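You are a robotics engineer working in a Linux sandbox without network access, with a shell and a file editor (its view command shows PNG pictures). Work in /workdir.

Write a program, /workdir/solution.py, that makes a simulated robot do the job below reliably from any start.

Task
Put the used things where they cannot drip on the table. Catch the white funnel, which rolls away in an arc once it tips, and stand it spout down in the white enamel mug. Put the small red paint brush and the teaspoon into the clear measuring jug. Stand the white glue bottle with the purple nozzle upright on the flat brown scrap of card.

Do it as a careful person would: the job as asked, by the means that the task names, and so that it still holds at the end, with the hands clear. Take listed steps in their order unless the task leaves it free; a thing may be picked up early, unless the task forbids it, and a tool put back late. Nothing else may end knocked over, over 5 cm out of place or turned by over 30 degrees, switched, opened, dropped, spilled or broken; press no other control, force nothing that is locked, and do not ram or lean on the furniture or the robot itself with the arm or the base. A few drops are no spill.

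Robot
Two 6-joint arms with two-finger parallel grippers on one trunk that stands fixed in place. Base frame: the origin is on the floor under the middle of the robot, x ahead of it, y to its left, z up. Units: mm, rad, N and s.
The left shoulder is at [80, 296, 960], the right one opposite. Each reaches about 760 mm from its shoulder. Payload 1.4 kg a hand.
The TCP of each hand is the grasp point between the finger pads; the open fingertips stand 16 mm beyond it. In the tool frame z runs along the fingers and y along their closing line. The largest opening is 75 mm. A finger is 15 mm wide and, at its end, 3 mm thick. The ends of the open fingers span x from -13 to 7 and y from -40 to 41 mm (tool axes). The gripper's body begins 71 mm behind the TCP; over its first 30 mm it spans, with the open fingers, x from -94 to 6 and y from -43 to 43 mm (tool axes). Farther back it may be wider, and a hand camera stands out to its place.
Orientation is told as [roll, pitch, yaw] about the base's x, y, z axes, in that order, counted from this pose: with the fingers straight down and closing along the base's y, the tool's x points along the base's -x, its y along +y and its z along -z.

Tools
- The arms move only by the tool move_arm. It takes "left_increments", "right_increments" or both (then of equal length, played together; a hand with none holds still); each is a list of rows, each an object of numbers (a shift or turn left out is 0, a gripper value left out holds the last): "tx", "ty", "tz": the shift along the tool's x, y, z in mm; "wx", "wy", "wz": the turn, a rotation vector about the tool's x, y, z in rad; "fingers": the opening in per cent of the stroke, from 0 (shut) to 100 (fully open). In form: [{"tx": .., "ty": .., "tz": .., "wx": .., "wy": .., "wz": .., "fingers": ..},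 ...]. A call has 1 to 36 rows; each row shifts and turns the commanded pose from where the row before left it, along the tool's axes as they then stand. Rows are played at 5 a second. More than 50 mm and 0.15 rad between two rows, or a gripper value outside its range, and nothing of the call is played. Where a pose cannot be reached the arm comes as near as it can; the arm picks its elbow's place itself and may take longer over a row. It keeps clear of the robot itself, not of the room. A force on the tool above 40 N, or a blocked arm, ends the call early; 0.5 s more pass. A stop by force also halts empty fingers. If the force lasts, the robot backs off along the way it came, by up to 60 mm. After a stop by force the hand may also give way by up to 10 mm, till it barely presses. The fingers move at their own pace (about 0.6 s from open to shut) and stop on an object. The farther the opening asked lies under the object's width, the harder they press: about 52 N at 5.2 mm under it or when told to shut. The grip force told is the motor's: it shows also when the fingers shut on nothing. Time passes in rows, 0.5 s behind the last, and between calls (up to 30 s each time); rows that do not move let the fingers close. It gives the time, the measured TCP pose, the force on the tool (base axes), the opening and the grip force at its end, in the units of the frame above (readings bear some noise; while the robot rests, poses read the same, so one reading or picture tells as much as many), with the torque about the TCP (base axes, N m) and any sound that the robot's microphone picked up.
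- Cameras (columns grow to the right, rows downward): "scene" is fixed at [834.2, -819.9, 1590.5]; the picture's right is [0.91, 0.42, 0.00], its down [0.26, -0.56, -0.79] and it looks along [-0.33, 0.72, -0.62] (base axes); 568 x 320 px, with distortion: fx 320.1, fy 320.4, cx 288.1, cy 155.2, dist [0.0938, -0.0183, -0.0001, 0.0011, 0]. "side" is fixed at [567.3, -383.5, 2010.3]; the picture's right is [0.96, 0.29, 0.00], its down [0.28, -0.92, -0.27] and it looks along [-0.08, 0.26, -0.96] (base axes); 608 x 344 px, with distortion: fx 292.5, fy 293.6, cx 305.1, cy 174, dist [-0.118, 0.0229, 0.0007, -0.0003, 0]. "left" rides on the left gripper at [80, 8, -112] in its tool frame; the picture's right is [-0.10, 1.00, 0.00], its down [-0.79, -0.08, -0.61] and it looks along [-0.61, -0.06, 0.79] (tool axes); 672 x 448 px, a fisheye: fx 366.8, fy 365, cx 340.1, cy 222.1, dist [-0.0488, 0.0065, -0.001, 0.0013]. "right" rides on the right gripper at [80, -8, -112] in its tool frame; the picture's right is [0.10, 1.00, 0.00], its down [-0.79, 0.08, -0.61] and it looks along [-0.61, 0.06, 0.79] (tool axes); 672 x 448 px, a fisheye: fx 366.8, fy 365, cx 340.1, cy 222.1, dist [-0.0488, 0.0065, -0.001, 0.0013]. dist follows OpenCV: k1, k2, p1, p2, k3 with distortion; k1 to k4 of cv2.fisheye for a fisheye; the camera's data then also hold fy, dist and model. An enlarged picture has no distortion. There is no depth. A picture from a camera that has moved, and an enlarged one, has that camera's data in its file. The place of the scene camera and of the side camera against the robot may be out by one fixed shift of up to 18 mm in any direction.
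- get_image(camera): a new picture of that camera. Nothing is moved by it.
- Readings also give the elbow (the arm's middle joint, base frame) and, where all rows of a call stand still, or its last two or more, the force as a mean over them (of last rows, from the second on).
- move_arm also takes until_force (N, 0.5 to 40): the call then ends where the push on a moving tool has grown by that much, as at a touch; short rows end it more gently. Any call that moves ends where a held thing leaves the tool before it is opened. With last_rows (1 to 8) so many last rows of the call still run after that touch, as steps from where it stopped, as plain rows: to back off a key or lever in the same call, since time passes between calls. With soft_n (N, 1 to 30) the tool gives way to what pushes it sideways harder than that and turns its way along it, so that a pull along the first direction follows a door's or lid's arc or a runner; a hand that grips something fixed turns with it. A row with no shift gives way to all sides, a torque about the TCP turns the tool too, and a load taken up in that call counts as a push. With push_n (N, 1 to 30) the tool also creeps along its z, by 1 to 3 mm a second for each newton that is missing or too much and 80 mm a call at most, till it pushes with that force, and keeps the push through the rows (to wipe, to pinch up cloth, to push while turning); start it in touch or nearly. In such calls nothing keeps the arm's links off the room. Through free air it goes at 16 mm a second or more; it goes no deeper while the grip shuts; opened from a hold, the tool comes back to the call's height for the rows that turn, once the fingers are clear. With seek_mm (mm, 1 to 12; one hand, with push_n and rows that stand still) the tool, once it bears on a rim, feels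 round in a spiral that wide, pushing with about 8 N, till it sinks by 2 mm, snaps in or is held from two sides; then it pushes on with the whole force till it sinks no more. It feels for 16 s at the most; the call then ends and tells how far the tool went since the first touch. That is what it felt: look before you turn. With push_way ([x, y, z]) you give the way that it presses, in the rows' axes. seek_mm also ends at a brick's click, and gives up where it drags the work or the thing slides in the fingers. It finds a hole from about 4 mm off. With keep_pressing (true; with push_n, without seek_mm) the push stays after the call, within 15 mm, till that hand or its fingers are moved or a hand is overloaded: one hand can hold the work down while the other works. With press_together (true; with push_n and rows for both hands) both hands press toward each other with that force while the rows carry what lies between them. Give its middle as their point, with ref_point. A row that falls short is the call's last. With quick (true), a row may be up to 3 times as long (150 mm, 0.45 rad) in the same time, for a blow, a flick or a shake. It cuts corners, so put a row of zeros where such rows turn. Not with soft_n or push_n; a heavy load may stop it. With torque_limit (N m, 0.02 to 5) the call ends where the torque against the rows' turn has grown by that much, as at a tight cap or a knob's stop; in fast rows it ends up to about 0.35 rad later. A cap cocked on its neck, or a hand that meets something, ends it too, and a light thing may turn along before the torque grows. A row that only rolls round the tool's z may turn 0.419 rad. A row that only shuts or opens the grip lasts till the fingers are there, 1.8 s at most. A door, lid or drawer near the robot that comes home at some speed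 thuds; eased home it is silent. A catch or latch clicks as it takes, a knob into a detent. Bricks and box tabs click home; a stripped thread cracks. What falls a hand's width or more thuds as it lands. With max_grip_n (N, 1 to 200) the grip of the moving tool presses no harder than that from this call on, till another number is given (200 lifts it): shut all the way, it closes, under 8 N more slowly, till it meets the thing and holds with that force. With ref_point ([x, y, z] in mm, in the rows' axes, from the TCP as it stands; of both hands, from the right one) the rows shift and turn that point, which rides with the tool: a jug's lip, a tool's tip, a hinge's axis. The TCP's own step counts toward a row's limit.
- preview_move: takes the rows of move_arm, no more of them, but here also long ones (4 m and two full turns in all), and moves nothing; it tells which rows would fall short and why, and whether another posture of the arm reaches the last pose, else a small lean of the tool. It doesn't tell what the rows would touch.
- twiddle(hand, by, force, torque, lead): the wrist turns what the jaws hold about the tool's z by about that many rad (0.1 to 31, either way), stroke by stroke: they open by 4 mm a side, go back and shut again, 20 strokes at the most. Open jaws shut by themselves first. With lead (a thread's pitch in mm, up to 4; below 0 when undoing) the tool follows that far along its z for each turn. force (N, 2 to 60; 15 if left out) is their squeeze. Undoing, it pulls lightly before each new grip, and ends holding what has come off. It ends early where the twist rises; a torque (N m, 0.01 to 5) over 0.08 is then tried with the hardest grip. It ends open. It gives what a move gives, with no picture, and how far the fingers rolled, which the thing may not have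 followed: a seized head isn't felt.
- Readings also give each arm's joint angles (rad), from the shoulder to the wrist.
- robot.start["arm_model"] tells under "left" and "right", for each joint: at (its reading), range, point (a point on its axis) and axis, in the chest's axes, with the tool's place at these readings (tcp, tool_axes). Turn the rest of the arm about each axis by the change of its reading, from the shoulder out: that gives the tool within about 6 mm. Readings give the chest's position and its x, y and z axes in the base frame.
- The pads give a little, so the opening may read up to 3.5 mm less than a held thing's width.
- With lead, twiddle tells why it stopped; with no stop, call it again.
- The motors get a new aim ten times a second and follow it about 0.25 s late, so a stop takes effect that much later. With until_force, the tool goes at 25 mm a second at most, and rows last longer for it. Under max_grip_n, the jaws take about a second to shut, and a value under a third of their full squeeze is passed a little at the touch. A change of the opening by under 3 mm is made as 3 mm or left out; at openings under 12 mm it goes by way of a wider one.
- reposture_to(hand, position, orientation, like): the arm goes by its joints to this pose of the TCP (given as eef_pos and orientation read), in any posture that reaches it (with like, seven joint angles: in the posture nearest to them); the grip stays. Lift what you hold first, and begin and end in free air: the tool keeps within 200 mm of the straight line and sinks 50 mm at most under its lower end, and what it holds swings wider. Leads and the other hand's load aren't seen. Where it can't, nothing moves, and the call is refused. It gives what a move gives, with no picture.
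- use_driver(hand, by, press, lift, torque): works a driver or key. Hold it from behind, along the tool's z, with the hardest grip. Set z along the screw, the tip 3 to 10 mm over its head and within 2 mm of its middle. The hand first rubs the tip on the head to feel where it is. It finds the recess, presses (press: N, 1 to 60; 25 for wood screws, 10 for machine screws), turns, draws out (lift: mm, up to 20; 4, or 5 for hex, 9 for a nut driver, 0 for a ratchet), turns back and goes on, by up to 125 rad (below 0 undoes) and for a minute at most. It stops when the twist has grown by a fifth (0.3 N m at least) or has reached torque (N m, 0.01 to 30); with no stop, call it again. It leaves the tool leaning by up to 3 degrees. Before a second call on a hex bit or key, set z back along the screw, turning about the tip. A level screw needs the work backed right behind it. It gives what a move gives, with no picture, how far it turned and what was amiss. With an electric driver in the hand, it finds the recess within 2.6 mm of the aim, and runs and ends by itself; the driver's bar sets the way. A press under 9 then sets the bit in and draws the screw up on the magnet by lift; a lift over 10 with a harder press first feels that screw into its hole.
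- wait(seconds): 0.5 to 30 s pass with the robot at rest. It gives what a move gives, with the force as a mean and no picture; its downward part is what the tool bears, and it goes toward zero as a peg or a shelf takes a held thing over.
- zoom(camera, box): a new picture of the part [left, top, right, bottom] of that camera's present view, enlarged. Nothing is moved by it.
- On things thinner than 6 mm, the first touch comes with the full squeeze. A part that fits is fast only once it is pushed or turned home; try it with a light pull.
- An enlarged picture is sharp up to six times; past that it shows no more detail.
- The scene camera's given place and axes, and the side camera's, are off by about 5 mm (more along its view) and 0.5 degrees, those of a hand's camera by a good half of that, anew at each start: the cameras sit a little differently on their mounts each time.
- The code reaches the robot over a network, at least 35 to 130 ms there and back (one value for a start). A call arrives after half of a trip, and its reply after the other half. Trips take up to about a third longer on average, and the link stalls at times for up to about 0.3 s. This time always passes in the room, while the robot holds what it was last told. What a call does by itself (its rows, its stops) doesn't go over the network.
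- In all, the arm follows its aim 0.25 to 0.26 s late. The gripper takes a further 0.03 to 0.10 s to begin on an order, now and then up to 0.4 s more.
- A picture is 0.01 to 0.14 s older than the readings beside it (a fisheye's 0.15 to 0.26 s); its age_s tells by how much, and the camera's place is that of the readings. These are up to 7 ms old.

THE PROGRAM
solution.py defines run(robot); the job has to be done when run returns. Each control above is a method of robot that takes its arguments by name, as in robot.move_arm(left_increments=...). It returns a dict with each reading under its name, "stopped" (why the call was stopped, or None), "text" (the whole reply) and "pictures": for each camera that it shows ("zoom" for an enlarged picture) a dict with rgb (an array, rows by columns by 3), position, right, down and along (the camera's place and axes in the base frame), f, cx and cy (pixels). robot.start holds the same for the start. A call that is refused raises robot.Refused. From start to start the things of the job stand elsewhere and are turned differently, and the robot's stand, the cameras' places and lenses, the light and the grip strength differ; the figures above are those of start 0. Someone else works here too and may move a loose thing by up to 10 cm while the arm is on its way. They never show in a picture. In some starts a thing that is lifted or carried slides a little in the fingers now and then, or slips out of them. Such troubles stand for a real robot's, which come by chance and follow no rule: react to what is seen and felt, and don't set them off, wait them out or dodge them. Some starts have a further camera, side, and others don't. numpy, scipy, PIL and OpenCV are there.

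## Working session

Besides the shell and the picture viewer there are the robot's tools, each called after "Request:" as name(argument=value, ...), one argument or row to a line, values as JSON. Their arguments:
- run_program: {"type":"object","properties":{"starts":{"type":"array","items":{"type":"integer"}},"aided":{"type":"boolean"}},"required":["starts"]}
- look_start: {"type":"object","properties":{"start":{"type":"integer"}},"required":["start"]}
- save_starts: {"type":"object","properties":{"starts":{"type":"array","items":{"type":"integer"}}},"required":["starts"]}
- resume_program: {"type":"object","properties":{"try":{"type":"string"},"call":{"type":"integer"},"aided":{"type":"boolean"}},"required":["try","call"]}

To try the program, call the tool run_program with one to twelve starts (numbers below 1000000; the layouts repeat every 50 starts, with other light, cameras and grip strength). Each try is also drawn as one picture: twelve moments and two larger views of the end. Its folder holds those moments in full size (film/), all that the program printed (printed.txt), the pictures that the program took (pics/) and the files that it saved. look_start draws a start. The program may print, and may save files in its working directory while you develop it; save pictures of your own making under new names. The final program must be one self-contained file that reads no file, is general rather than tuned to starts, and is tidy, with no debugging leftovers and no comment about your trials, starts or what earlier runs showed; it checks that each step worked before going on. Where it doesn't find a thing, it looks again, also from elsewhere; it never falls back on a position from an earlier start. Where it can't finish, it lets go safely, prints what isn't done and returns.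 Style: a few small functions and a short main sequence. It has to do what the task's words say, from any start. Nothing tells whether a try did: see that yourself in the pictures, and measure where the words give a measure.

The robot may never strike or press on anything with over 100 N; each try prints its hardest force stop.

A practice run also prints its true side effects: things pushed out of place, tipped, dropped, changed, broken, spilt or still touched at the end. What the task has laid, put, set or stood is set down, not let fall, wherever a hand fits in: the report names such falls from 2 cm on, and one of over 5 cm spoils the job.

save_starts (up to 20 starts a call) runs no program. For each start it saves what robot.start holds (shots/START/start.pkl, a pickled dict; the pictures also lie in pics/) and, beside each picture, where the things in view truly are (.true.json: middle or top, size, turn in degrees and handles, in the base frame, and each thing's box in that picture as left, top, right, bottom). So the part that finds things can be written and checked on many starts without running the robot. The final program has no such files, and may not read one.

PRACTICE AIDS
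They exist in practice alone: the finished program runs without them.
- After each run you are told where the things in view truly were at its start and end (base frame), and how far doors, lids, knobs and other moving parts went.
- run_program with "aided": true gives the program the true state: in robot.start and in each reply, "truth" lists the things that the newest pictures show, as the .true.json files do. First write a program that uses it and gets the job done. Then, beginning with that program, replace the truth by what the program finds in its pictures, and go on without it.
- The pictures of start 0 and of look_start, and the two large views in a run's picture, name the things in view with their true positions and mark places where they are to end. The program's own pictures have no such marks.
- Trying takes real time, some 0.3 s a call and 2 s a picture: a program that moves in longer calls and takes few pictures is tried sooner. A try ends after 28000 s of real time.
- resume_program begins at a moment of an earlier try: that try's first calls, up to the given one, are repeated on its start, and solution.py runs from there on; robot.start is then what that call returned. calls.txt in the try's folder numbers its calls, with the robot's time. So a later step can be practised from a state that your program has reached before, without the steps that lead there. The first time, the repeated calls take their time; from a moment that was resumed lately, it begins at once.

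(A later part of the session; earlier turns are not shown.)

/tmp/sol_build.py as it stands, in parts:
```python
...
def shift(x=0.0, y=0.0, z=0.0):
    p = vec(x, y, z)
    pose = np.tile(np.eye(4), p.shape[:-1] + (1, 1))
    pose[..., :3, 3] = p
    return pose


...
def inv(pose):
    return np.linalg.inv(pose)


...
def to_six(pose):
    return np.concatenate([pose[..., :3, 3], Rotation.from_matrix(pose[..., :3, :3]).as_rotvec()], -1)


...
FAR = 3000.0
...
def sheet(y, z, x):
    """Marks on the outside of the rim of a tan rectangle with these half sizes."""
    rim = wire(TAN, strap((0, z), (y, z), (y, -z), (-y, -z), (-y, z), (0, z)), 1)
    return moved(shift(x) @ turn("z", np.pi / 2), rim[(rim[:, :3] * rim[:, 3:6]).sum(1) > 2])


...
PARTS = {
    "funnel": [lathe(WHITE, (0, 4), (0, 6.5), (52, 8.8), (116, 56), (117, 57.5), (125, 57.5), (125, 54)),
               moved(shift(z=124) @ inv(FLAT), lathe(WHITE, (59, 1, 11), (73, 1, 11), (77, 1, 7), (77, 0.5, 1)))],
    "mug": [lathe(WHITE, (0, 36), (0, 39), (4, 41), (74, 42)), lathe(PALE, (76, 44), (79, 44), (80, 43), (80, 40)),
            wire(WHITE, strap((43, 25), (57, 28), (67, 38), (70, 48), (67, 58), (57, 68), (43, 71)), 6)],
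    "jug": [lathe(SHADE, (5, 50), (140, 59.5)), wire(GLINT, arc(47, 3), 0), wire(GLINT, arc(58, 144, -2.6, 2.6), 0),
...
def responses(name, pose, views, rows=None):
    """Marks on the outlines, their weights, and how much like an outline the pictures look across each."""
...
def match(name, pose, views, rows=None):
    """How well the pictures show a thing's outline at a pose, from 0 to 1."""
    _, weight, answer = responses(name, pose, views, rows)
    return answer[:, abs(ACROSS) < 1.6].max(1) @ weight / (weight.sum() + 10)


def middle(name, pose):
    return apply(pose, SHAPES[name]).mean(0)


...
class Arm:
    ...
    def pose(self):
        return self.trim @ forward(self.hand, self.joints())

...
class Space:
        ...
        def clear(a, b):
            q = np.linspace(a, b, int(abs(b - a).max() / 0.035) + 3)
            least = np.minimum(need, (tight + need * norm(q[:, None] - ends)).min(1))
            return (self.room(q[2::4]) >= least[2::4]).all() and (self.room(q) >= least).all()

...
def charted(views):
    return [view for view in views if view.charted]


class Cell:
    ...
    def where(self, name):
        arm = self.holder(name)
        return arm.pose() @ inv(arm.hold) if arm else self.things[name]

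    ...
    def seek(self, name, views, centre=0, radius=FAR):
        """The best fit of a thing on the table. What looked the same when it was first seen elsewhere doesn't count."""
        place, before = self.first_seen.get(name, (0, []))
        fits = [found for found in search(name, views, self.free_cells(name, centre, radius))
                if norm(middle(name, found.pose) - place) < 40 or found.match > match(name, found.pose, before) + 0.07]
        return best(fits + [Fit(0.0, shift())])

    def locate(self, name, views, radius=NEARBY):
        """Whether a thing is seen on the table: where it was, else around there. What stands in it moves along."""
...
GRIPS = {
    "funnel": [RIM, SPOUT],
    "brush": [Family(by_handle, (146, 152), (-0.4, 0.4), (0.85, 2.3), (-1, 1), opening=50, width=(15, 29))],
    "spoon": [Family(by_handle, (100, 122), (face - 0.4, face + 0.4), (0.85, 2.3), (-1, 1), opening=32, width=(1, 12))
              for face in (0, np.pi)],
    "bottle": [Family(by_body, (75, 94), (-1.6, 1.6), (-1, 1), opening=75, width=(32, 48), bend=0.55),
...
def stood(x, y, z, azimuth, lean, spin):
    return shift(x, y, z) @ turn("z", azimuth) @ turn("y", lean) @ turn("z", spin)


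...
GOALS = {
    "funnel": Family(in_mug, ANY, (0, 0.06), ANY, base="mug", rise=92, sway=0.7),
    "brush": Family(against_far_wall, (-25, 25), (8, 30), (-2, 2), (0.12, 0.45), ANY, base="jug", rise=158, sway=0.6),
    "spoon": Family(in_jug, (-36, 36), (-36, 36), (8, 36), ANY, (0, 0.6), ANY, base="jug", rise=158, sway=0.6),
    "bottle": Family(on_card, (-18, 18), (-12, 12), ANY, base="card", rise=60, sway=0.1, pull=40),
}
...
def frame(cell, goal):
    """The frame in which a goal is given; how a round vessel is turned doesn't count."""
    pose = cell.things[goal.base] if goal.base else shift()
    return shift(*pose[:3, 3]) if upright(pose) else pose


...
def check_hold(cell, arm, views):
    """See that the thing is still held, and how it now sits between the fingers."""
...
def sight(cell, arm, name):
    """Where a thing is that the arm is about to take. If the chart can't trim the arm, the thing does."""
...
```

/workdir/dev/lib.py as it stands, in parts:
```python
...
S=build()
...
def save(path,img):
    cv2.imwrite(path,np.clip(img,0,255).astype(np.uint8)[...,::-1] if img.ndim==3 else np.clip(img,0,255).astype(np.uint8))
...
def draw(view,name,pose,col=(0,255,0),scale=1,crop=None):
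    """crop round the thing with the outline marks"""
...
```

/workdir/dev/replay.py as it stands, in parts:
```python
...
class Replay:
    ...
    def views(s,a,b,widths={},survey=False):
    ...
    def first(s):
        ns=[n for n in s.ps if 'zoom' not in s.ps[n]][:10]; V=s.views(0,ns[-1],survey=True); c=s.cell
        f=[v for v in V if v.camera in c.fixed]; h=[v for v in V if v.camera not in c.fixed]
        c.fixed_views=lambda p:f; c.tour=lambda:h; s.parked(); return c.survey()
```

```bash
cd /workdir; cat src/a_base.py src/b_views.py
```

```text
"""Funnel into the mug, brush and teaspoon into the jug, glue bottle onto the card.

The wood grain of the table serves as a map on which the cameras and the arms'
joint offsets are calibrated. Things are found by matching their shapes in all
views, and every grip, path and release is planned clear of what was seen.
Poses are 4 x 4 matrices in the base frame; lengths are mm, angles rad.
"""
from collections import namedtuple
from itertools import product

import cv2
import numpy as np
from scipy.ndimage import gaussian_filter1d, minimum_filter1d
from scipy.optimize import least_squares
from scipy.spatial import cKDTree
from scipy.spatial.transform import Rotation

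TABLE = 880.0
AREA = (280, 900, -720, 640)  # x and y limits of the part of the table that is mapped
SIDE = {"left": 1, "right": -1}
RNG = np.random.default_rng(0)


class Trouble(Exception):
    """A step did not go as planned."""


# ---------------------------------------------------------------- poses

def vec(*parts):
    return np.stack(np.broadcast_arrays(*parts), -1).astype(float)


def norm(v):
    return np.linalg.norm(v, axis=-1)


def shift(x=0.0, y=0.0, z=0.0):
    p = vec(x, y, z)
    pose = np.tile(np.eye(4), p.shape[:-1] + (1, 1))
    pose[..., :3, 3] = p
    return pose


def turn(axis, angle):
    i, j = {"x": (1, 2), "y": (2, 0), "z": (0, 1)}[axis]
    pose = shift(np.zeros(np.shape(angle)))
    pose[..., i, i] = pose[..., j, j] = np.cos(angle)
    pose[..., j, i], pose[..., i, j] = np.sin(angle), -np.sin(angle)
    return pose


def inv(pose):
    return np.linalg.inv(pose)


def apply(pose, points):
    return points @ np.swapaxes(pose[..., :3, :3], -1, -2) + pose[..., None, :3, 3]


def from_six(six):
    """Pose from a shift and a rotation vector."""
    six = np.asarray(six, float)
    pose = shift(six[..., 0], six[..., 1], six[..., 2])
    pose[..., :3, :3] = Rotation.from_rotvec(six[..., 3:].reshape(-1, 3)).as_matrix().reshape(six.shape[:-1] + (3, 3))
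    return pose


def to_six(pose):
    return np.concatenate([pose[..., :3, 3], Rotation.from_matrix(pose[..., :3, :3]).as_rotvec()], -1)


def gap(a, b):
    """How far apart two poses are: mm, with a turn counted at 100 mm from the axis."""
    six = to_six(inv(a) @ b)
    return max(norm(six[:3]), 100 * norm(six[3:]))


def on_table(x, y, yaw=0.0):
    return shift(x, y, TABLE) @ turn("z", yaw)


def lattice(xs, ys, zs, pitch):
    axes = [np.linspace(lo, hi, int((hi - lo) / pitch) + 1) for lo, hi in (xs, ys, zs)]
    return vec(*np.meshgrid(*axes)).reshape(-1, 3)


def evolve(merit, x, sigma, rounds, brood, keep, shrink):
    """The row of greatest merit, and that merit, found by mutating the best rows of x."""
    score = merit(x)
    for _ in range(rounds):
        kept = np.argsort(-score)[:keep]
        young = x[RNG.choice(kept, brood)] + RNG.normal(size=(brood, x.shape[1])) * sigma
        x, score, sigma = np.vstack([x[kept], young]), np.r_[score[kept], merit(young)], sigma * shrink
    return x[score.argmax()], score.max()


# ---------------------------------------------------------------- kinematics

DOWN = turn("y", np.pi)
UPPER_ARM, FOREARM, CRANK = 264.0, 252.2, 0.2402
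JOINT_LOW = np.array([-2.0, -1.53, CRANK + 0.1, -1.53, -1.53, -2.05])
JOINT_HIGH = np.array([2.0, 2.05, 3.05, 1.53, 1.53, 2.05])


def links(hand, q):
    """Frames of shoulder, elbow, forearm end, wrist and tool."""
    q = np.moveaxis(q, -1, 0)
    shoulder = shift(60, 300 * SIDE[hand], 960) @ turn("z", q[0]) @ shift(20) @ turn("y", q[1])
    elbow = shoulder @ shift(z=UPPER_ARM) @ turn("y", q[2] - CRANK)
    forearm = elbow @ shift(z=FOREARM) @ turn("y", q[3] + CRANK)
    wrist = forearm @ shift(z=74) @ turn("x", -q[4])
    return shoulder, elbow, forearm, wrist, wrist @ turn("z", q[5]) @ shift(44, 0, 166.5)


def forward(hand, q):
    return links(hand, q)[-1]


def inverse(hand, tool):
    """Joint angles for tool poses; out of reach, the elbow comes out overstretched."""
    x, y, z = np.moveaxis((tool @ shift(-44, 0, -166.5))[..., :3, 3] - [60, 300 * SIDE[hand], 960], -1, 0)
    yaw = np.arctan2(y, x)
    local = turn("z", -yaw) @ tool
    pitch = (np.arctan2(local[..., 0, 2], local[..., 2, 2]) + 1.2) % (2 * np.pi) - 1.2
    r, z = np.hypot(x, y) - 20 - 74 * np.sin(pitch), z - 74 * np.cos(pitch)
    stretch = (r * r + z * z - UPPER_ARM ** 2 - FOREARM ** 2) / (2 * UPPER_ARM * FOREARM)
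    bend = np.arccos(np.clip(stretch, -1, 1)) - np.maximum(stretch - 1, 0)
    lean = np.arctan2(r, z) - np.arctan2(FOREARM * np.sin(bend), UPPER_ARM + FOREARM * np.cos(bend))
    return vec(yaw, lean, bend + CRANK, pitch - lean - bend - CRANK,
               np.arcsin(np.clip(local[..., 1, 2], -1, 1)), np.arctan2(local[..., 1, 0], local[..., 1, 1]))


def joint_room(q, bend):
    """How far the joints are from their ends. A nearly straight elbow bears and feels badly, so it keeps some bend."""
    return np.minimum(np.minimum(q - JOINT_LOW, JOINT_HIGH - q).min(-1), 0.4 * (q[..., 2] - CRANK - bend))


def outreach(q):
    """How far the wrist is in front of the shoulder's upright axis; behind it the arm would have to flip."""
    pitches = np.cumsum(q[..., 1:4] + [0, -CRANK, CRANK], -1)
    return 20 + np.sin(pitches) @ [UPPER_ARM, FOREARM, 74]


def read_pose(reply, hand):
    pose = shift(*reply[hand + "_eef_pos"])
    pose[:3, :3] = Rotation.from_euler("xyz", reply[hand + "_orientation"]).as_matrix()
    return pose @ DOWN


def hand_balls(opening):
    """The gripper and its camera as balls (x, y, z, radius) in the tool frame."""
    rows = [(12, 4, (3, -5)), (1, 5, (2, -8, -18)), (-13, 7, (1, -16, -32)), (-28, 9, (0, -20, -38, -55)),
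            (-44, 11, (-2, -24, -44, -64, -84)), (-60, 14, (-3, -30, -57, -84))]
    fingers = [(x, side * (opening / 2 + r - 1.5), z, r) for z, r, xs in rows for x in xs for side in (-1, 1)]
    body = [(x, y, z, 19) for x in (-12, -44, -76) for y in (-26, 0, 26) for z in (-72, -90)]
    camera = [(x, 0, -120, 9) for x in (5, 20, 35, 50, 65)] + [(86, 0, -120, 23)]
    return np.array(fingers + body + camera + [(-44, 0, -115, 35)], float)


def arm_balls(hand, q, opening):
    """Centres and radii of balls that cover an arm, the hand's first."""
    parts = [[(0, 0, z, 50) for z in (0, 90, 180)],
             [(0, 0, 0, 55)] + [(x, 0, z, 44) for x, z in ((-45, 60), (-32, 125), (-16, 190))],
             [(0, 0, 0, 48), (-15, 0, 40, 42)], [(0, 0, 5, 40), (-62, 0, 0, 40)], hand_balls(opening)]
    parts, frames = [np.array(p, float) for p in parts[::-1]], links(hand, q)[::-1]
    return (np.concatenate([apply(f, p[:, :3]) for f, p in zip(frames, parts)], -2),
            np.concatenate([p[:, 3] for p in parts]))


# ---------------------------------------------------------------- views

CELL = 1.5  # mm per pixel of a plan, which is a picture of a level plane: rows along x, columns along y
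PLAN_SIZE = (int((AREA[3] - AREA[2]) / CELL), int((AREA[1] - AREA[0]) / CELL))
FAR = 3000.0
LINEAR = ((np.arange(256) / 255) ** 2.2).astype(np.float32)


def plan_to_base(z):
    return np.array([[0, CELL, AREA[0]], [CELL, 0, AREA[2]], [0, 0, z], [0, 0, 1]])


def cells_to_points(rows, columns, z):
    return vec(AREA[0] + rows * CELL, AREA[2] + columns * CELL, z)


def sample(image, u, v):
    return cv2.remap(image, u.astype(np.float32), v.astype(np.float32), cv2.INTER_LINEAR)


def blur(image, sigma):
    return cv2.GaussianBlur(image, (0, 0), sigma)


def disc(size):
    return cv2.getStructuringElement(cv2.MORPH_ELLIPSE, (int(size) | 1, int(size) | 1))


def picture_pose(picture):
    pose = shift(*picture["position"])
    pose[:3, :3] = Rotation.from_matrix(np.array([picture[k] for k in ("right", "down", "along")]).T).as_matrix()
    return pose


def lens_matrix(picture):
    return np.array([[picture["f"], 0, picture["cx"]], [0, picture.get("fy", picture["f"]), picture["cy"]], [0, 0, 1]])


class View:
    """An undistorted picture, its camera's pose, and for each pixel how far the sight is clear."""

    def __init__(self, picture, camera, pose):
        self.camera, self.pose, self.charted = camera, pose, True
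        self.rgb, self.lens = picture["rgb"], lens_matrix(picture)
        self.clear = np.full(self.rgb.shape[:2], FAR, np.float32)
        if picture.get("model") == "fisheye":
            flat = np.array([[360.0, 0, 490], [0, 360, 310], [0, 0, 1]])
            maps = cv2.fisheye.initUndistortRectifyMap(self.lens, np.array(picture["dist"], float), np.eye(3),
                                                       flat, (980, 580), cv2.CV_32FC1)
            self.rgb = cv2.remap(self.rgb, *maps, cv2.INTER_LINEAR, borderMode=cv2.BORDER_REPLICATE)
            self.clear, self.lens = cv2.remap(self.clear, *maps, cv2.INTER_NEAREST), flat

    def matrix(self):
        return self.lens @ inv(self.pose)[:3]

    def project(self, points):
        """Pixels and depths of points."""
        matrix = self.matrix()
        p = points @ matrix[:, :3].T + matrix[:, 3]
        return p[..., :2] / np.maximum(p[..., 2:], 1.0), p[..., 2]

    def hide(self, centres, radii):
        """Mask out what a set of balls covers."""
        pixels, depths = self.project(centres[:, None] + radii[:, None, None] * BALL)
        cover = np.full_like(self.clear, FAR)
        for k in np.argsort(-depths.min(1)):
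            if depths[k].min() > 10 and abs(pixels[k]).max() < 1e4:
                cv2.fillConvexPoly(cover, cv2.convexHull(pixels[k].astype(np.int32)), depths[k].min())
        self.clear = np.minimum(self.clear, cover)

    def shows(self, points):
        pixels, depth = self.project(points)
        return (((pixels > 0) & (pixels < self.clear.shape[::-1])).all(1) & (depth > 30)).any()

    def plan(self, image, z=TABLE):
        """The image as it would lie in the plane at height z."""
        return cv2.warpPerspective(image, self.matrix() @ plan_to_base(z), PLAN_SIZE,
                                   flags=cv2.INTER_LINEAR | cv2.WARP_INVERSE_MAP)

    def weight(self, z=TABLE):
        """How well each cell of that plane is seen: 0 where hidden or seen too flat."""
        x, y, height = self.pose[:3, 3] - [AREA[0], AREA[2], z]
        dx = np.arange(PLAN_SIZE[1], dtype=np.float32)[:, None] * CELL - np.float32(x)
        dy = np.arange(PLAN_SIZE[0], dtype=np.float32) * CELL - np.float32(y)
        steep = height / np.sqrt(dx * dx + dy * dy + height * height)
        ahead = dx * self.pose[0, 2] + dy * self.pose[1, 2] > height * self.pose[2, 2]
        return (np.clip(3 * steep - 1.1, 0, 1) * ahead * (self.plan(self.clear, z) > 0.99 * FAR)).astype(np.float32)


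def spiral(count):
    """Points spread evenly over the unit sphere."""
    z, angle = np.linspace(-1, 1, count), np.arange(count) * 2.39996
    return vec(np.sqrt(1 - z * z) * np.cos(angle), np.sqrt(1 - z * z) * np.sin(angle), z)


BALL = spiral(48)


# ---------------------------------------------------------------- calibration on the wood grain

def wood(view):
    """Where on the table the view shows the colour of its wood."""
    r, g, b = cv2.split(view.rgb.astype(np.float32))
    mask = (r > 45) & (r < 252) & (r - b > 0.17 * r) & (g > 0.42 * r) & (g < 0.88 * r) & (g > 1.06 * b)
    return view.plan(mask.astype(np.float32))


def warmth(view):
    """Log of red minus blue, which glare leaves unchanged."""
    r, _, b = cv2.split(cv2.LUT(view.rgb, LINEAR))
    return view.plan(np.log(np.maximum(r - b, 0.004)))


def band(image, seen, fine, coarse):
    """The detail of an image between two scales, from where it is seen alone."""
    sharp, soft = (blur(image * seen, sigma) / (blur(seen, sigma) + 1e-4) for sigma in (fine, coarse))
    return sharp - soft


def grain(view):
    """Coarse and fine grain of the bare table as a plan, and where it is seen."""
    seen = cv2.erode((wood(view) > 0.9) * (view.weight() > 0.1).astype(np.float32), disc(3))
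    tone, cover = warmth(view), blur(seen, 16) + 1e-4
    bands = [band(tone, seen, *scales) for scales in ((3.3, 13), (1, 4.6))]
    return np.array([np.clip(b / np.sqrt(blur(b * b * seen, 16) / cover + 1e-4), -3, 3) * seen for b in bands]), seen


def grain_map(views):
    """The mean grain of several views, and where any of them sees it."""
    bands, seen = zip(*map(grain, views))
    return sum(bands) / np.maximum(sum(seen), 1), sum(seen) > 0


def table_hits(pose, rays):
    rays = rays @ np.swapaxes(pose[..., :3, :3], -1, -2)
    return pose[..., None, :3, 3] + rays * ((TABLE - pose[..., 2, 3])[..., None] / rays[..., 2])[..., None]


def register(views, chart, doubt, tries=0):
    """Move the pose that the views share, about as far as doubt (mm, rad) allows, till their grain fits the chart."""
    view, (bands, seen) = views[0], grain_map(views)
    rows, columns = np.nonzero(seen)
    if len(rows) < 4000:
        return False
    rays = apply(inv(view.pose), cells_to_points(rows, columns, TABLE))
    odds = np.maximum(norm(rays), 250) ** -2.0
    pick = RNG.choice(len(rows), 3000, p=odds / odds.sum())
    rays, values, sigma = rays[pick], bands[:, rows[pick], columns[pick]], np.repeat(doubt, 3)

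    def lookup(x, layer, count):
        hits = table_hits(view.pose @ from_six(x), rays[:count])
        return sample(chart[layer], (hits[..., 1] - AREA[2]) / CELL, (hits[..., 0] - AREA[0]) / CELL)

    def likeness(x, layer, count):
        found, own = lookup(x, layer, count), values[layer, :count]
        return found @ own / np.sqrt((own @ own) * ((found * found).sum(-1) + 0.1 * count))

    def polish(x, count):
        for layer in (0,) * 6 + (1,) * 8:
            step = np.repeat([0.7, 0.7 / np.median(norm(rays))], 3) * (2 - layer)
            found = lookup(np.vstack([x, x + np.diag(step), x - np.diag(step)]), layer, count)
            slope, error = (found[1:7] - found[7:]) / (2 * step[:, None]), values[layer, :count] - found[0]
            trust = slope * (found[0] != 0) / (1 + error ** 2) * (60 / count)
            x = x + 1.4 * np.linalg.solve(trust @ slope.T + np.diag(sigma ** -2), trust @ error - x / sigma ** 2)
        return x

    starts = np.vstack([np.zeros(6), RNG.normal(size=(tries, 6)) * sigma])
    starts = np.array([polish(x, 1000) for x in starts[np.argsort(-likeness(starts, 0, 800))[:5]]])
    x = polish(starts[likeness(starts, 1, 3000).argmax()], 3000)
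    if likeness(x[None], 1, 3000)[0] < 0.3 or abs(x / sigma).max() > 4:
        return False
    pose = view.pose @ from_six(x)
    for view in views:
        view.pose = pose
    return True


def recharted(pose, old, new):
    """A pose found on a chart drawn from camera pose old, if that camera really stands at new."""
    spots = vec(pose[0, 3] + np.array([0, 100, 0]), pose[1, 3] + np.array([0, 0, 100]), TABLE)
    a, b, c = table_hits(new, apply(inv(old), spots))[:, :2] @ [1, 1j]
    change = ((b - a) - 1j * (c - a)) / 200
    return (shift(a.real, a.imag, TABLE + (pose[2, 3] - TABLE) * abs(change)) @ turn("z", np.angle(change))
            @ shift(*-pose[:3, 3]) @ pose)


def calibrate(arms, views, chart_camera, chart_doubt):
    """Fit joint offsets, camera mounts and the chart camera's pose to registered hand views."""
    sigma = np.array([0.012, 0.017, 0.022, 0.045, 0.045, 0.045, 3, 3, 3, 0.005, 0.005, 0.005] * 2
                     + list(np.repeat(chart_doubt, 3)))

    def unpack(x):
        x = x * sigma
        for arm, part in zip(arms.values(), (x[:12], x[12:24])):
            arm.offset, arm.mount = part[:6], arm.given_mount @ from_six(part[6:])
        return chart_camera @ from_six(x[24:])

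    def misfit(x):
        camera, rows = unpack(x), []
        for view in views:
            arm = arms[view.camera]
            seen = recharted(view.pose, chart_camera, camera) @ inv(arm.mount)
            rows.append(to_six(inv(forward(arm.hand, view.joints + arm.offset)) @ seen) / np.repeat([1.6, 0.005], 3))
        rows = np.ravel(rows)
        return np.r_[rows / (1 + rows ** 2 / 6) ** 0.25, x]

    return unpack(least_squares(misfit, np.zeros(len(sigma)), xtol=1e-3, ftol=1e-4).x)
```

```bash
cd /workdir; cat src/d_motion.py; cat dev/replay.py; cat dev/t_6147.py; ls runs | tail -20
```

```text
# ---------------------------------------------------------------- moving

ROBOT_BODY = np.vstack([lattice((0, 150), (-220, 220), (900, 900), 20), lattice((-30, 50), (-40, 40), (900, 1700), 25)])


def between(a, b, share):
    """Poses on the straight way from a to b."""
    return a @ from_six(np.multiply.outer(share, to_six(inv(a) @ b)))


class Arm:
    """One arm with its calibration, its commanded pose and what it holds."""

    def __init__(self, robot, hand):
        self.robot, self.hand, self.reply = robot, hand, robot.start
        self.command = read_pose(robot.start, hand)
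        self.offset, self.trim = np.zeros(6), shift()
        self.mount = self.given_mount = inv(self.command) @ picture_pose(robot.start["pictures"][hand])
        self.thing = self.hold = self.grip = None  # the held thing, the tool's pose in its frame, the kind of grip

    def read_joints(self):
        return inverse(self.hand, read_pose(self.reply, self.hand))

    def joints(self):
        return self.read_joints() + self.offset

    def aimed_joints(self):
        return inverse(self.hand, self.command) + self.offset

    def pose(self):
        return self.trim @ forward(self.hand, self.joints())

    def width(self):
        return self.reply[self.hand + "_grip_width"]

    def balls(self, q=None, opening=None):
        return arm_balls(self.hand, self.joints() if q is None else q, self.width() if opening is None else opening)

    def heed(self, reply, command):
        """Take in the reply to a move that was to end with this commanded pose."""
        stopped = reply["stopped"] or next((key for key in reply if "out of reach" in key), None)
        self.reply, self.command = reply, read_pose(reply, self.hand) if stopped else command
        if stopped:
            raise Trouble(f"the {self.hand} arm stopped: {stopped}")

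    def send(self, rows, command):
        self.heed(self.robot.move_arm(**{self.hand + "_increments": rows}), command)

    def send_pose(self, pose):
        position, angles = pose[:3, 3].tolist(), Rotation.from_matrix((pose @ DOWN)[:3, :3]).as_euler("xyz").tolist()
        self.heed(self.robot.reposture_to(hand=self.hand, position=position, orientation=angles), pose)

    def play(self, way, speed):
        """Follow way(share), which gives joint angles, with a soft start and end."""
        for count in range(3, 400):
            share = np.linspace(0, 1, count + 1)
            motors = way(share ** 2 * (3 - 2 * share)) - self.offset
            poses = forward(self.hand, np.clip(motors, JOINT_LOW, JOINT_HIGH))
            poses[0] = self.command
            steps = to_six(inv(poses[:-1]) @ poses[1:])
            if norm(steps[1:, :3]).max() < speed / 5 and norm(steps[1:, 3:]).max() < min(0.13, speed / 1400):
                break
        if self.thing == "bottle":  # under its weight the tool hangs so far below its aim that rows may end as blocked
            for pose in poses[2 - count % 2::2]:
                self.send_pose(pose)
            return
        rows = [dict(zip(("tx", "ty", "tz", "wx", "wy", "wz"), step.tolist())) for step in steps]
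        for first in range(0, count, 36):
            self.send(rows[first:first + 36], poses[min(first + 36, count)])

    def swing(self, goal, speed=200):
        """Move by the joints, keeping up what the command leads by to bear a load."""
        start, self.trim = self.aimed_joints(), shift()
        goal = goal + (start - self.joints()) * (self.thing == "bottle")
        self.play(lambda share: start + np.outer(share, goal - start), speed)

    def slide(self, aim, speed=60):
        """Move the commanded pose on a straight line, to that of these joint angles."""
        start, goal = forward(self.hand, np.array([self.aimed_joints(), aim]))
        self.play(lambda share: inverse(self.hand, between(start, goal, share)), speed)

    def solve(self, pose):
        return inverse(self.hand, inv(self.trim) @ pose)

    def nudge(self, goal, speed):
        """Slide by what is missing to a pose, so that the command keeps its lead against friction and load."""
        self.slide(self.aimed_joints() + self.solve(goal) - self.joints(), speed)

    def reach(self, goal, speed=60, within=6, nudges=1):
        """Go to a pose in short stages and take out the error that is left. If something blocks the way, go back."""
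        start, stages = self.aimed_joints(), int(gap(self.pose(), goal) / 55) + 1
        for pose in between(self.pose(), goal, np.minimum(np.arange(1, stages + nudges + 1) / stages, 1)):
            self.nudge(pose, speed)
            if gap(self.pose(), goal) < within:
                return
            if norm((self.command - read_pose(self.reply, self.hand))[:3, 3]) > 32 + 45 * (self.thing == "bottle"):
                self.slide(start)
                raise Trouble(f"something is in the way of the {self.hand} arm")

    def fingers(self, opening):
        self.send([{"fingers": float(np.clip(opening / 0.75, 0, 100))}], self.command)

    def holding(self):
        """Whether the fingers still have their thing; the bottle's nozzle alone gives no hold."""
        return self.thing is not None and self.width() > (20 if self.thing == "bottle" else 0.7)


class Space:
    """Free space for one arm among a cloud of obstacle points."""

    def __init__(self, arm, cloud):
        self.arm, self.tree = arm, cKDTree(np.vstack([cloud, ROBOT_BODY]), 32)
        self.load = apply(inv(arm.hold), SPARSE[arm.thing]) if arm.thing else np.zeros((0, 3))

    def gaps(self, centres, radii, limit=45):
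        return np.minimum(self.tree.query(centres, distance_upper_bound=limit + np.max(radii))[0] - radii, limit)

    def hand_room(self, q, opening=None, touching=0, limit=45):
        """Least gap of the arm from obstacles and table; so many of its first balls may just touch the table."""
        centres, radii = self.arm.balls(q, opening)
        centres, radii = centres[..., :-2, :], radii[:-2]
        gaps = [self.gaps(centres[..., part, :], radii[part], limit).min(-1) for part in (radii < 12, radii >= 12)]
        heights = centres[..., 2] - TABLE - radii
        heights[..., :touching] = 4 * (heights[..., :touching] + 6)
        return np.min(gaps + [heights.min(-1)], 0)

    def room(self, q):
        """Least gap of the arm and of what it holds. A load that is high up or beyond the table's edge counts as tight."""
        x, _, z = np.moveaxis(load := apply(forward(self.arm.hand, q), self.load), -1, 0)
        gaps = np.min([self.gaps(load, 2), z - TABLE, np.maximum(np.minimum(x - 330, 1290 - z), 18)], 0)
        return np.min([self.hand_room(q), gaps.min(-1, initial=99), outreach(q) - 45], 0)

    def route(self, goal):
        """Joint waypoints from where the arm is to goal; only near these two may the way be tight."""
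        start = self.arm.joints()
        ends = np.array([start, goal])
        tight = self.room(ends) - 4

        def clear(a, b):
            q = np.linspace(a, b, int(abs(b - a).max() / 0.035) + 3)
            least = np.minimum(need, (tight + need * norm(q[:, None] - ends)).min(1))
            return (self.room(q[2::4]) >= least[2::4]).all() and (self.room(q) >= least).all()

        for need, spread in ((35, 0.25), (25, 0.45), (12, 0.6)):
            if clear(start, goal):
                return [goal]
            vias = start + RNG.uniform(-0.1, 1.1, (300, 1)) * (goal - start) + RNG.normal(size=(300, 6)) * spread
            vias = vias[(joint_room(vias - self.arm.offset, 0.55) > 0.05) & (self.room(vias) > need + 5)]
            firsts, lasts = [], []
            for via in vias[np.argsort(norm(vias - start) + norm(vias - goal))[:60]]:
                out, home = clear(start, via), clear(goal, via)
                if out and home:
                    return [via, goal]
                firsts, lasts = firsts + [via] * int(out), lasts + [via] * int(home)
            for a, b in product(firsts[:8], lasts[:8]):
                if clear(a, b):
                    return [a, b, goal]
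        raise Trouble(f"no clear way for the {self.arm.hand} arm")
"""Rebuild looks of a final-build try from its pictures."""
from lib import *
class Replay:
    Refused=RuntimeError
    def __init__(s,run):
        d='/workdir/runs/'+run; s.start=pickle.load(open('/workdir/shots/%s/start.pkl'%run.split('start')[1],'rb'))
        calls=[l.split() for l in open(d+'/calls.txt')]; calls=[c for c in calls if c[3] in('get_image','zoom')]
        ps=sorted(glob.glob(d+'/pics/*.png'),key=lambda p:int(os.path.basename(p).split('_')[0]))
        s.ps=dict(zip([int(c[0]) for c in calls],[p for p in ps if not os.path.basename(p).startswith('000')]))
        s.cell=S.Cell(s)
    def pic(s,n):
        p=s.ps[n]; j=json.load(open(p[:-3]+'json')); j['rgb']=np.ascontiguousarray(cv2.imread(p)[...,::-1]); return p.split('_')[-1][:-4],j
    def place(s,hand,j,width):
        a=s.cell.arms[hand]; P=picture_pose(j)@inv(a.given_mount)
        a.reply={hand+'_eef_pos':P[:3,3],hand+'_orientation':Rotation.from_matrix((P@DOWN)[:3,:3]).as_euler('xyz'),hand+'_grip_width':width}
    def parked(s):
        for h,a in s.cell.arms.items():
            P=forward(h,mirrored(h,PARKED)); a.reply={h+'_eef_pos':P[:3,3],h+'_orientation':Rotation.from_matrix((P@DOWN)[:3,:3]).as_euler('xyz'),h+'_grip_width':75}
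    def wait(s,**k): return s._a.reply
    def get_image(s,camera): return {'pictures':{camera:s._j}}
    def views(s,a,b,widths={},survey=False):
        P=[s.pic(n) for n in range(a,b+1) if n in s.ps]; V=[]; c=s.cell
        if not survey:
            for k,j in P:
                if k!='zoom': s.place(k,j,widths.get(k,75))
        for k,j in P:
            if survey: s.parked()
            if k=='zoom':
                name=min(c.fixed,key=lambda n:norm(c.fixed[n][:3,3]-j['position'])); V.append(c.masked(S.View(j,name,c.fixed[name])))
            else:
                s.place(k,j,widths.get(k,75)); s._a,s._j=c.arms[k],j; V.append(c.hand_view(s._a))
        return V
    def first(s):
        ns=[n for n in s.ps if 'zoom' not in s.ps[n]][:10]; V=s.views(0,ns[-1],survey=True); c=s.cell
        f=[v for v in V if v.camera in c.fixed]; h=[v for v in V if v.camera not in c.fixed]
        c.fixed_views=lambda p:f; c.tour=lambda:h; s.parked(); return c.survey()
from replay import *
r=Replay('056_start6147'); c=r.cell; V=r.first()
for n in PARTS:
    if n!='block': print(n,c.locate(n,V),middle(n,c.things[n]),round(match(n,c.things[n],charted(V)),2))
old=c.things.pop('spoon'); c.things['funnel']=c.things['mug']@shift(z=7); c.things['brush']=c.things['jug']@stood(0,0,5,0,.35,0); c.done={'funnel','brush'}
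out=[]
for lo,hi in((273,317),(319,363),(503,547)):
    V=charted(r.views(lo,hi,survey=True)); print(lo,len(V),[v.camera[:2] for v in V])
    place,before=c.first_seen['spoon']
    F=search('spoon',V,c.free_cells('spoon',0,FAR))
    for f in F: print('   %.2f'%f.match,middle('spoon',f.pose),f.pose[:3,2],'before %.2f'%match('spoon',f.pose,before))
    print('  jug',c.locate('jug',V),c.things['jug'][:3,3])
    if lo==273:
        pickle.dump((V,c.things,c.built,c.first_seen),open('/tmp/s6147.pkl','wb'))
        tot=sum(v.plan(v.rgb).astype(np.float32)*v.weight()[...,None] for v in V)/(sum(v.weight() for v in V)[...,None]+1e-3)
        free=c.free_cells('spoon',0,FAR); tot[~free]*=0.6
        save('/workdir/dev/my.png',cv2.resize(tot[:330,130:620],None,fx=2.4,fy=2.4,interpolation=cv2.INTER_CUBIC))
051_start6131
051_start6132
051_start6133
051_start6134
051_start6135
051_start6136
052_start6137
052_start6138
052_start6139
052_start6140
052_start6141
052_start6142
054_start6138
055_start6138
056_start6143
056_start6144
056_start6145
056_start6146
056_start6147
056_start6188
```

```bash
cd /workdir; sed -n '548,600p' runs/056_start6147/calls.txt | cut -c1-200; cat runs/056_start6147/printed.txt; cat dev/film.py
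```

```text
548 838.1 s move_arm
549 857.1 s move_arm
550 860.9 s move_arm
551 862.1 s wait
552 862.2 s get_image
553 863.5 s wait
554 863.6 s get_image
555 863.9 s zoom
556 864.1 s zoom
557 866.0 s move_arm
558 867.2 s move_arm
559 868.3 s wait
560 868.5 s get_image
561 869.8 s wait
562 869.9 s get_image
563 870.2 s zoom
564 870.4 s zoom
565 871.6 s move_arm
566 872.9 s move_arm
567 874.1 s move_arm
568 875.4 s move_arm
569 876.4 s move_arm
570 878.5 s move_arm
571 879.7 s move_arm
572 880.9 s wait
573 881.0 s get_image
574 882.3 s wait
575 882.4 s get_image
576 882.7 s zoom
577 882.9 s zoom
578 888.1 s move_arm
579 890.0 s move_arm
580 891.2 s move_arm
581 892.4 s wait
582 892.5 s get_image
583 893.8 s wait
584 893.9 s get_image
585 894.2 s zoom
586 894.3 s zoom
587 894.5 s zoom
588 896.0 s move_arm
589 897.2 s move_arm
590 899.0 s move_arm
591 901.5 s move_arm
592 903.8 s move_arm
593 905.0 s move_arm
594 910.3 s move_arm
595 911.5 s move_arm
596 912.6 s wait
597 912.8 s get_image
598 914.0 s wait
599 914.2 s get_image
600 914.4 s zoom
deliver spoon - the right arm stopped: stopped in row 1 (right hand): the held thing left the tool; the commanded pose is now the measured one
deliver spoon - the spoon or the jug is not to be seen
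deliver spoon - the spoon or the jug is not to be seen
deliver spoon - the spoon or the jug is not to be seen
deliver spoon - the spoon or the jug is not to be seen
deliver spoon - the spoon or the jug is not to be seen
deliver spoon - something is in the way of the right arm
import sys,glob,os,re,cv2,numpy as np
d,a,b=sys.argv[1],float(sys.argv[2]),float(sys.argv[3]); kinds=sys.argv[4].split(',') if len(sys.argv)>4 else None
W=int(sys.argv[5]) if len(sys.argv)>5 else 420
calls=[l.split() for l in open(d+'/calls.txt')]; calls=[c for c in calls if c[3] in('get_image','zoom')]
ps=sorted(glob.glob(d+'/pics/*.png'),key=lambda p:int(os.path.basename(p).split('_')[0]))
ps=[p for p in ps if not os.path.basename(p).startswith('000')]
print(len(calls),len(ps))
T=[]
for c,p in zip(calls,ps):
    if a<=float(c[1])<=b and (not kinds or any(k in p.split('/')[-1] for k in kinds)):
        im=cv2.imread(p); im=cv2.resize(im,(W,W*2//3),interpolation=cv2.INTER_AREA)
        cv2.putText(im,'%s c%s %ss'%(os.path.basename(p),c[0],c[1]),(3,14),0,0.45,(0,255,255),1); T.append(im)
n=1700//W
while len(T)%n: T.append(T[0]*0)
cv2.imwrite('/workdir/dev/my.png',np.vstack([np.hstack(T[i:i+n]) for i in range(0,len(T),n)]))
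```

```bash
cd /workdir; python3 dev/film.py runs/056_start6147 860 915 right,zoom 420
```

```text
402 402
```

View /workdir/dev/my.png

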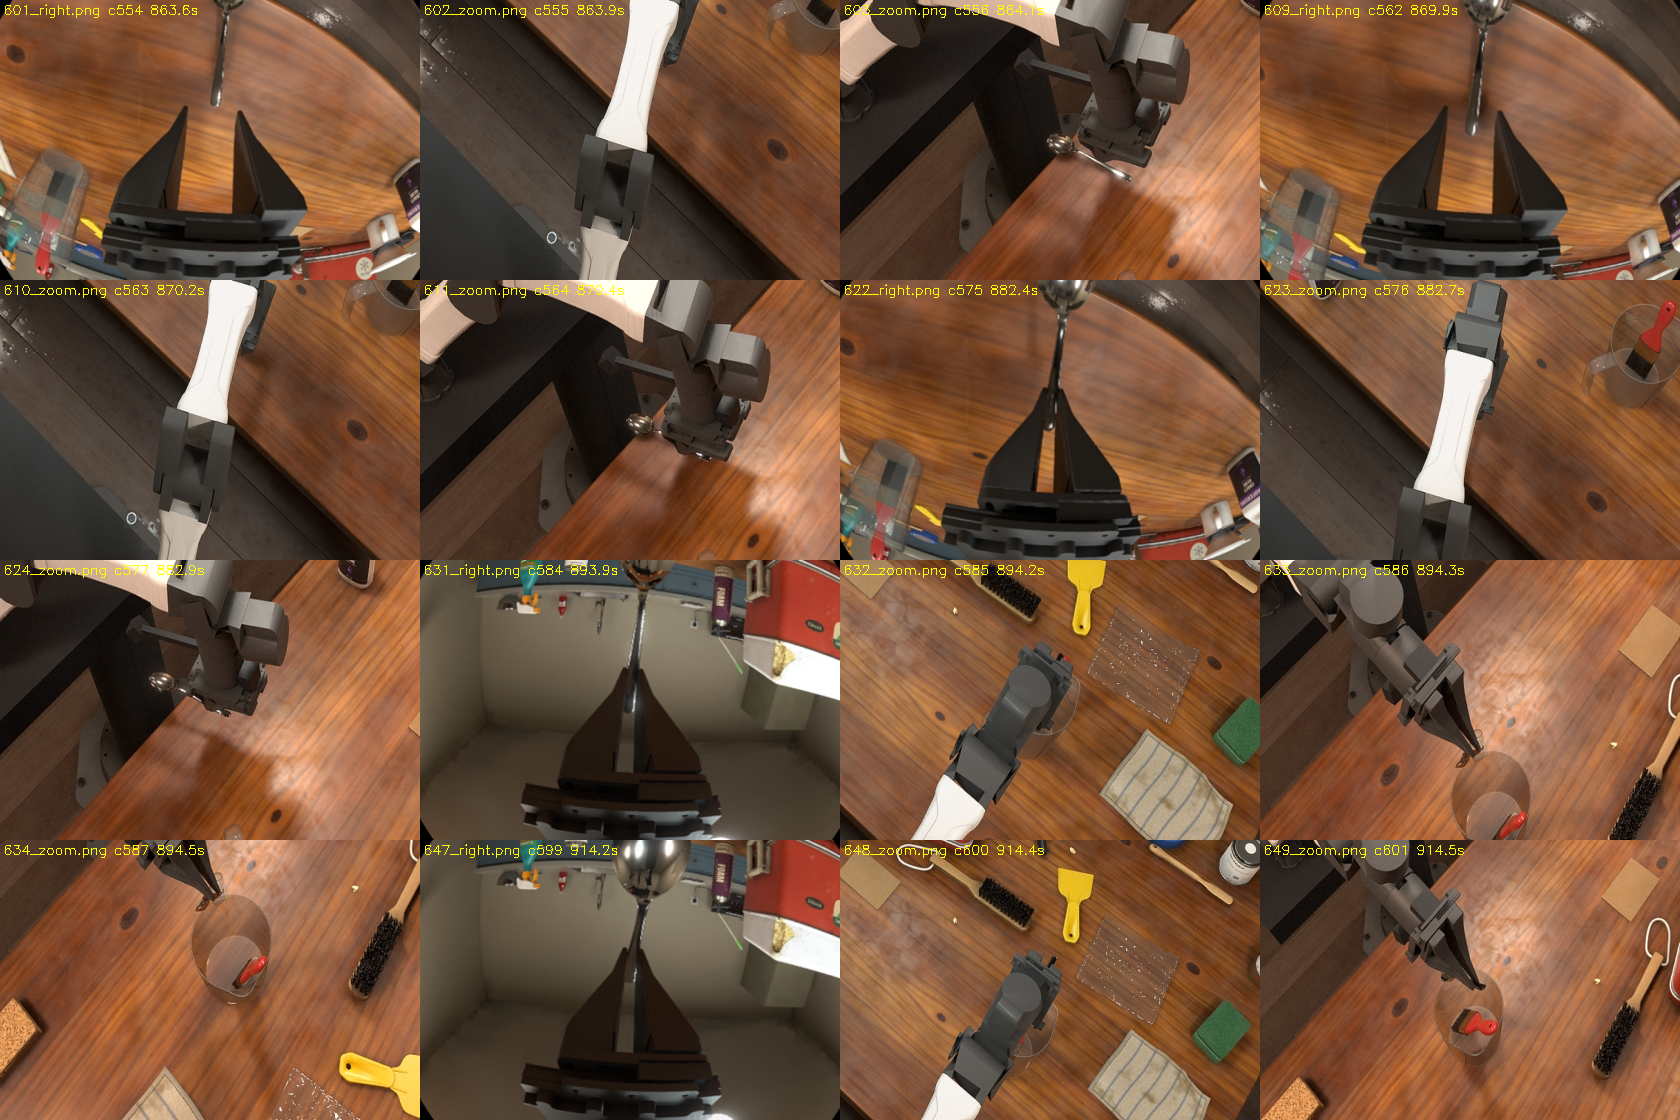

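```bash
cd /workdir/dev; cat lib.py; cat t_6138b.py | head -40; cat t_6124d.py | head -40
```

```text
import pickle, json, glob, time, sys, types, os
def build(extra=()):
    src=''.join(open(f).read() for f in sorted(glob.glob('/workdir/src/*.py')))
    m=types.ModuleType('sol'); m.__file__='/tmp/sol_build.py'; open('/tmp/sol_build.py','w').write(src)
    exec(compile(src,'/tmp/sol_build.py','exec'),m.__dict__); sys.modules['sol']=m
    return m
S=build()
globals().update({k:v for k,v in S.__dict__.items() if not k.startswith('__')})
STARTS=[0,2,4,9,11,12,24,25,30,33,38,44]
def mk(d):
    v=object.__new__(S.View); v.__dict__.update(d); v.cues={}
    if 'open' in d: v.clear=v.__dict__.pop('open')*np.float32(3000)
    return v
def load(s,drop_side=False,run=None):
    p=sorted(glob.glob(f'/workdir/runs/{run or "*"}_start{s}/log.pkl'))[-1]
    L=pickle.load(open(p,'rb'))
    r=types.SimpleNamespace(start=L['start'])
    if drop_side: r.start['pictures'].pop('side',None)
    cell=S.Cell(r)
    f=[mk(d) for d in L['fixed'] if d['camera'] in cell.fixed]; v=[mk(d) for d in L['views']]
    return cell,f,v
def truth(s):
    out={}
    for p in glob.glob(f'/workdir/shots/{s%50}/pics/*.true.json'):
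        for t in json.load(open(p))['things']: out[t['name']]=t
    return out
OFF={'funnel':10,'enamel mug':16,'measuring jug':14.5}
NAMES={'funnel':'funnel','mug':'enamel mug','jug':'measuring jug','bottle':'glue bottle','brush':'paint brush','spoon':'teaspoon','card':'scrap card'}
def true_pose(s,name):
    t=truth(s)[NAMES[name]]; y=np.radians(t['yaw']); o=OFF.get(t['name'],0)
    return S.on_table(t['centre'][0]-o*np.cos(y),t['centre'][1]-o*np.sin(y),y)
def save(path,img):
    cv2.imwrite(path,np.clip(img,0,255).astype(np.uint8)[...,::-1] if img.ndim==3 else np.clip(img,0,255).astype(np.uint8))
def sheet(imgs,cols,w=None):
    if w: imgs=[cv2.resize(i,(w,int(i.shape[0]*w/i.shape[1])),interpolation=cv2.INTER_AREA) for i in imgs]
    imgs=[np.dstack([i]*3) if i.ndim==2 else i for i in imgs]
    H=max(i.shape[0] for i in imgs); W=max(i.shape[1] for i in imgs); rows=(len(imgs)+cols-1)//cols
    out=np.zeros((rows*H,cols*W,3),np.uint8)
    for k,i in enumerate(imgs): out[k//cols*H:k//cols*H+i.shape[0],k%cols*W:k%cols*W+i.shape[1]]=np.clip(i,0,255)
    return out
np.set_printoptions(precision=2,suppress=True,linewidth=200)
def cached(s): return [mk(d) for d in pickle.load(open(f'/tmp/cache/{s}.pkl','rb'))]

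def draw(view,name,pose,col=(0,255,0),scale=1,crop=None):
    """crop round the thing with the outline marks"""
    p,d=view.project(apply(pose,SHAPES[name])); lo,hi=p.min(0),p.max(0); c=(lo+hi)/2; r=max((hi-lo).max()*0.62,20)
    k=(crop or 300)/(2*r); M=np.array([[k,0,-k*(c[0]-r)],[0,k,-k*(c[1]-r)]])
    im=cv2.warpAffine((view.rgb*(0.6+0.4*(view.clear>2900)[...,None])).astype(np.uint8),M,(crop or 300,)*2,flags=cv2.INTER_CUBIC)
    own=outline(name,pose,view,MARKS[name])
    for q in view.project(own[:,:3])[0]: cv2.circle(im,tuple(map(int,np.round(M@[*q,1]))),1,col,-1)
    return im,len(own)
from replay import *
r=Replay('052_start6138'); c=r.cell; V=r.first()
c.locate('jug',V); V=r.views(216,231); c.locate('spoon',V)
c.look=lambda *a:V
S.in_place(c,'brush'); c.done={'brush'}
a=c.arms['right']; V=r.views(241,246,{'right':32}); c.locate('spoon',V)
a.thing,a.hold,a.grip='spoon',inv(c.things['spoon'])@a.pose()@shift(z=22),GRIPS['spoon'][0]
F=[]; f0=S.fit
def fit_(*x,**k):
    F.append(f0(*x,**k)); return F[-1]
S.fit=fit_; out=[]
for lo,hi in((254,259),(264,270)):
    V=r.views(lo,hi,{'right':7}); F.clear(); old=a.hold; print([(v.camera,v.charted) for v in V],to_six(a.trim))
    S.check_hold(c,a,V); print(np.array([f.match for f in F]),to_six(inv(a.hold)@old),'hold',a.hold[:3,3],a.hold[:3,2])
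    for f in F: print('    %.2f'%f.match,to_six(inv(a.pose())@f.pose@old))
    o=[]
    for v in V:
        if responses('spoon',c.where('spoon'),[v])[1].sum()>3: o.append(draw(v,'spoon',c.where('spoon'),crop=400)[0])
    out+=(o+[np.zeros((400,400,3))]*4)[:4]
save('/workdir/dev/my.png',sheet(out,4))
pickle.dump((c.things,c.fixtures,{h:(x.reply,x.offset,x.trim,x.hold) for h,x in c.arms.items()}),open('/tmp/s6138.pkl','wb'))
from replay import *
r=Replay('047_start6124'); c=r.cell; V=r.first()
c.things,c.fixtures,A=pickle.load(open('/tmp/s6124.pkl','rb')); c.done={'brush'}
a=c.arms['right']; a.thing,a.hold,a.grip='spoon',A['right'][3],GRIPS['spoon'][0]
V=r.views(309,315,{'right':7}); tool=a.pose(); P0=tool@inv(a.hold)
f=best(fit('spoon',tool@turn('y',p)@inv(a.hold),V,tool,SLID) for p in np.linspace(.6,1,30)); print(f.match,to_six(inv(tool)@f.pose@a.hold))
out=[]
for P in (P0,f.pose):
    for v in V[1:]:
        o,w,ans=responses('spoon',P,[v]); print(v.camera,len(o),round(w.sum(),1),round(match('spoon',P,[v]),2))
        try: out.append(draw(v,'spoon',P,crop=400)[0])
        except Exception as e: out.append(np.zeros((400,400,3)))
save('/workdir/dev/my.png',sheet(out,4))
```

```bash
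cd /workdir/dev; export OMP_NUM_THREADS=1; cat > t_6147b.py <<'E'
from replay import *
r=Replay('056_start6147'); c=r.cell; V=r.first()
for n in PARTS:
    if n!='block': c.locate(n,V)
c.things.pop('spoon'); c.things['funnel']=c.things['mug']@shift(z=7); c.things['brush']=c.things['jug']@stood(0,0,5,0,.35,0); c.done={'funnel','brush'}
V=charted(r.views(503,547,survey=True)); c.locate('jug',V,FAR); print('jug',c.things['jug'][:3,3])
for k in range(5):
    f=c.seek('spoon',V); print('seek %.2f'%f.match,middle('spoon',f.pose),f.pose[:3,2],f.pose[:3,0])
    if f.match>0.38 or k==4: break
c.things['spoon']=f.pose; a=c.arms['right']; out=[]
def show(V,P):
    o=[]
    for v in V:
        if responses('spoon',P,[v])[1].sum()>1: o.append(draw(v,'spoon',P,crop=400)[0])
    out.extend((o+[np.zeros((400,400,3))]*4)[:4])
for lo,hi in((551,556),(559,564)):
    V=r.views(lo,hi,{'right':32}); c.look=lambda *x:V
    try: P=S.sight(c,a,'spoon')
    except Exception as e: print(e); c.things['spoon']=P
    print([(v.camera,v.charted) for v in V],'match %.2f'%match('spoon',P,charted(V)),middle('spoon',P),P[:3,2],P[:3,0],'trim',to_six(a.trim)); show(V,P)
V=r.views(572,577,{'right':7})
a.thing,a.hold,a.grip='spoon',inv(shift(-12,0,50)@c.things['spoon'])@a.pose(),GRIPS['spoon'][0]
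F=[]; f0=S.fit
def fit_(*x,**k):
    F.append(f0(*x,**k)); return F[-1]
S.fit=fit_
for lo,hi in((572,577),(581,587)):
    V=r.views(lo,hi,{'right':7}); F.clear(); old=a.hold; print([(v.camera,v.charted) for v in V],to_six(a.trim))
    S.check_hold(c,a,V); print(np.array([f.match for f in F]),to_six(inv(a.hold)@old),'hold',a.hold[:3,3],a.hold[:3,2])
    for f in F: print('    %.2f'%f.match,to_six(inv(a.pose())@f.pose@old))
    show(V,c.where('spoon'))
P=inv(frame(c,GOALS['spoon']))@c.where('spoon'); print('in jug frame',P[:3,3],P[:3,2], 'trim',to_six(a.trim))
c.locate('jug',V); print('jug',c.things['jug'][:3,3])
save('/workdir/dev/my.png',sheet(out,4))
pickle.dump((c.things,c.fixtures,{h:(x.reply,x.offset,x.trim,x.hold) for h,x in c.arms.items()},V),open('/tmp/s6147b.pkl','wb'))
E
python3 t_6147b.py
```

```text
jug [ 689.69 -282.56  880.  ]
seek 0.42 [ 418.11 -127.49  887.03] [0.95 0.31 0.  ] [-0. -0.  1.]
[('left', True), ('right', True), ('side', True), ('scene', True)] match 0.54 [ 408.66 -129.3   887.03] [0.96 0.29 0.  ] [-0. -0.  1.] trim [ 5.97 -6.94 -3.43 -0.01 -0.   -0.  ]
[('left', True), ('right', True), ('side', True), ('scene', True)] match 0.56 [ 409.8  -128.97  887.03] [0.96 0.29 0.  ] [-0. -0.  1.] trim [ 4.64 -8.26 -3.4  -0.01 -0.   -0.  ]
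[('left', True), ('right', True), ('side', True), ('scene', True)] [ 4.45 -8.04 -3.38 -0.01 -0.   -0.  ]
[0.45 0.66] [-2.89  3.95  3.57 -0.   -0.41  0.01] hold [ 12.58  -0.33 101.27] [-0.95  0.02 -0.3 ]
    0.45 [ 0.58  2.77 -1.73  0.    0.01  0.01]
    0.66 [-2.89  3.95  3.57 -0.   -0.41  0.01]
[('left', True), ('right', False), ('side', True), ('scene', True), ('scene', True)] [ 4.45 -8.04 -3.38 -0.01 -0.   -0.  ]
[0.26 0.18 0.33 0.47 0.46 0.4  0.47 0.27] [-0.  0.  0. -0. -0.  0.] hold [ 12.58  -0.33 101.27] [-0.95  0.02 -0.3 ]
    0.26 [ 0.52 -4.92  2.31  0.   -0.   -0.  ]
    0.18 [ 0.37 -5.93  0.74  0.   -0.   -0.  ]
    0.33 [ 1.15 -0.33 -1.09 -0.01 -0.02  0.02]
    0.47 [10.98  0.01  1.    0.01  0.19 -0.  ]
    0.46 [11.39  0.07  0.48  0.    0.2  -0.01]
    0.40 [16.57  0.62  4.79 -0.   -0.12  0.01]
    0.47 [ 7.84 -0.28  1.63  0.    0.44  0.02]
    0.27 [ 4.77  1.15 15.57 -0.   -0.55  0.01]
in jug frame [-17.72  -0.41 179.22] [ 0. -0.  1.] trim [ 4.45 -8.04 -3.38 -0.01 -0.   -0.  ]
jug [ 689.46 -283.27  880.  ]
```

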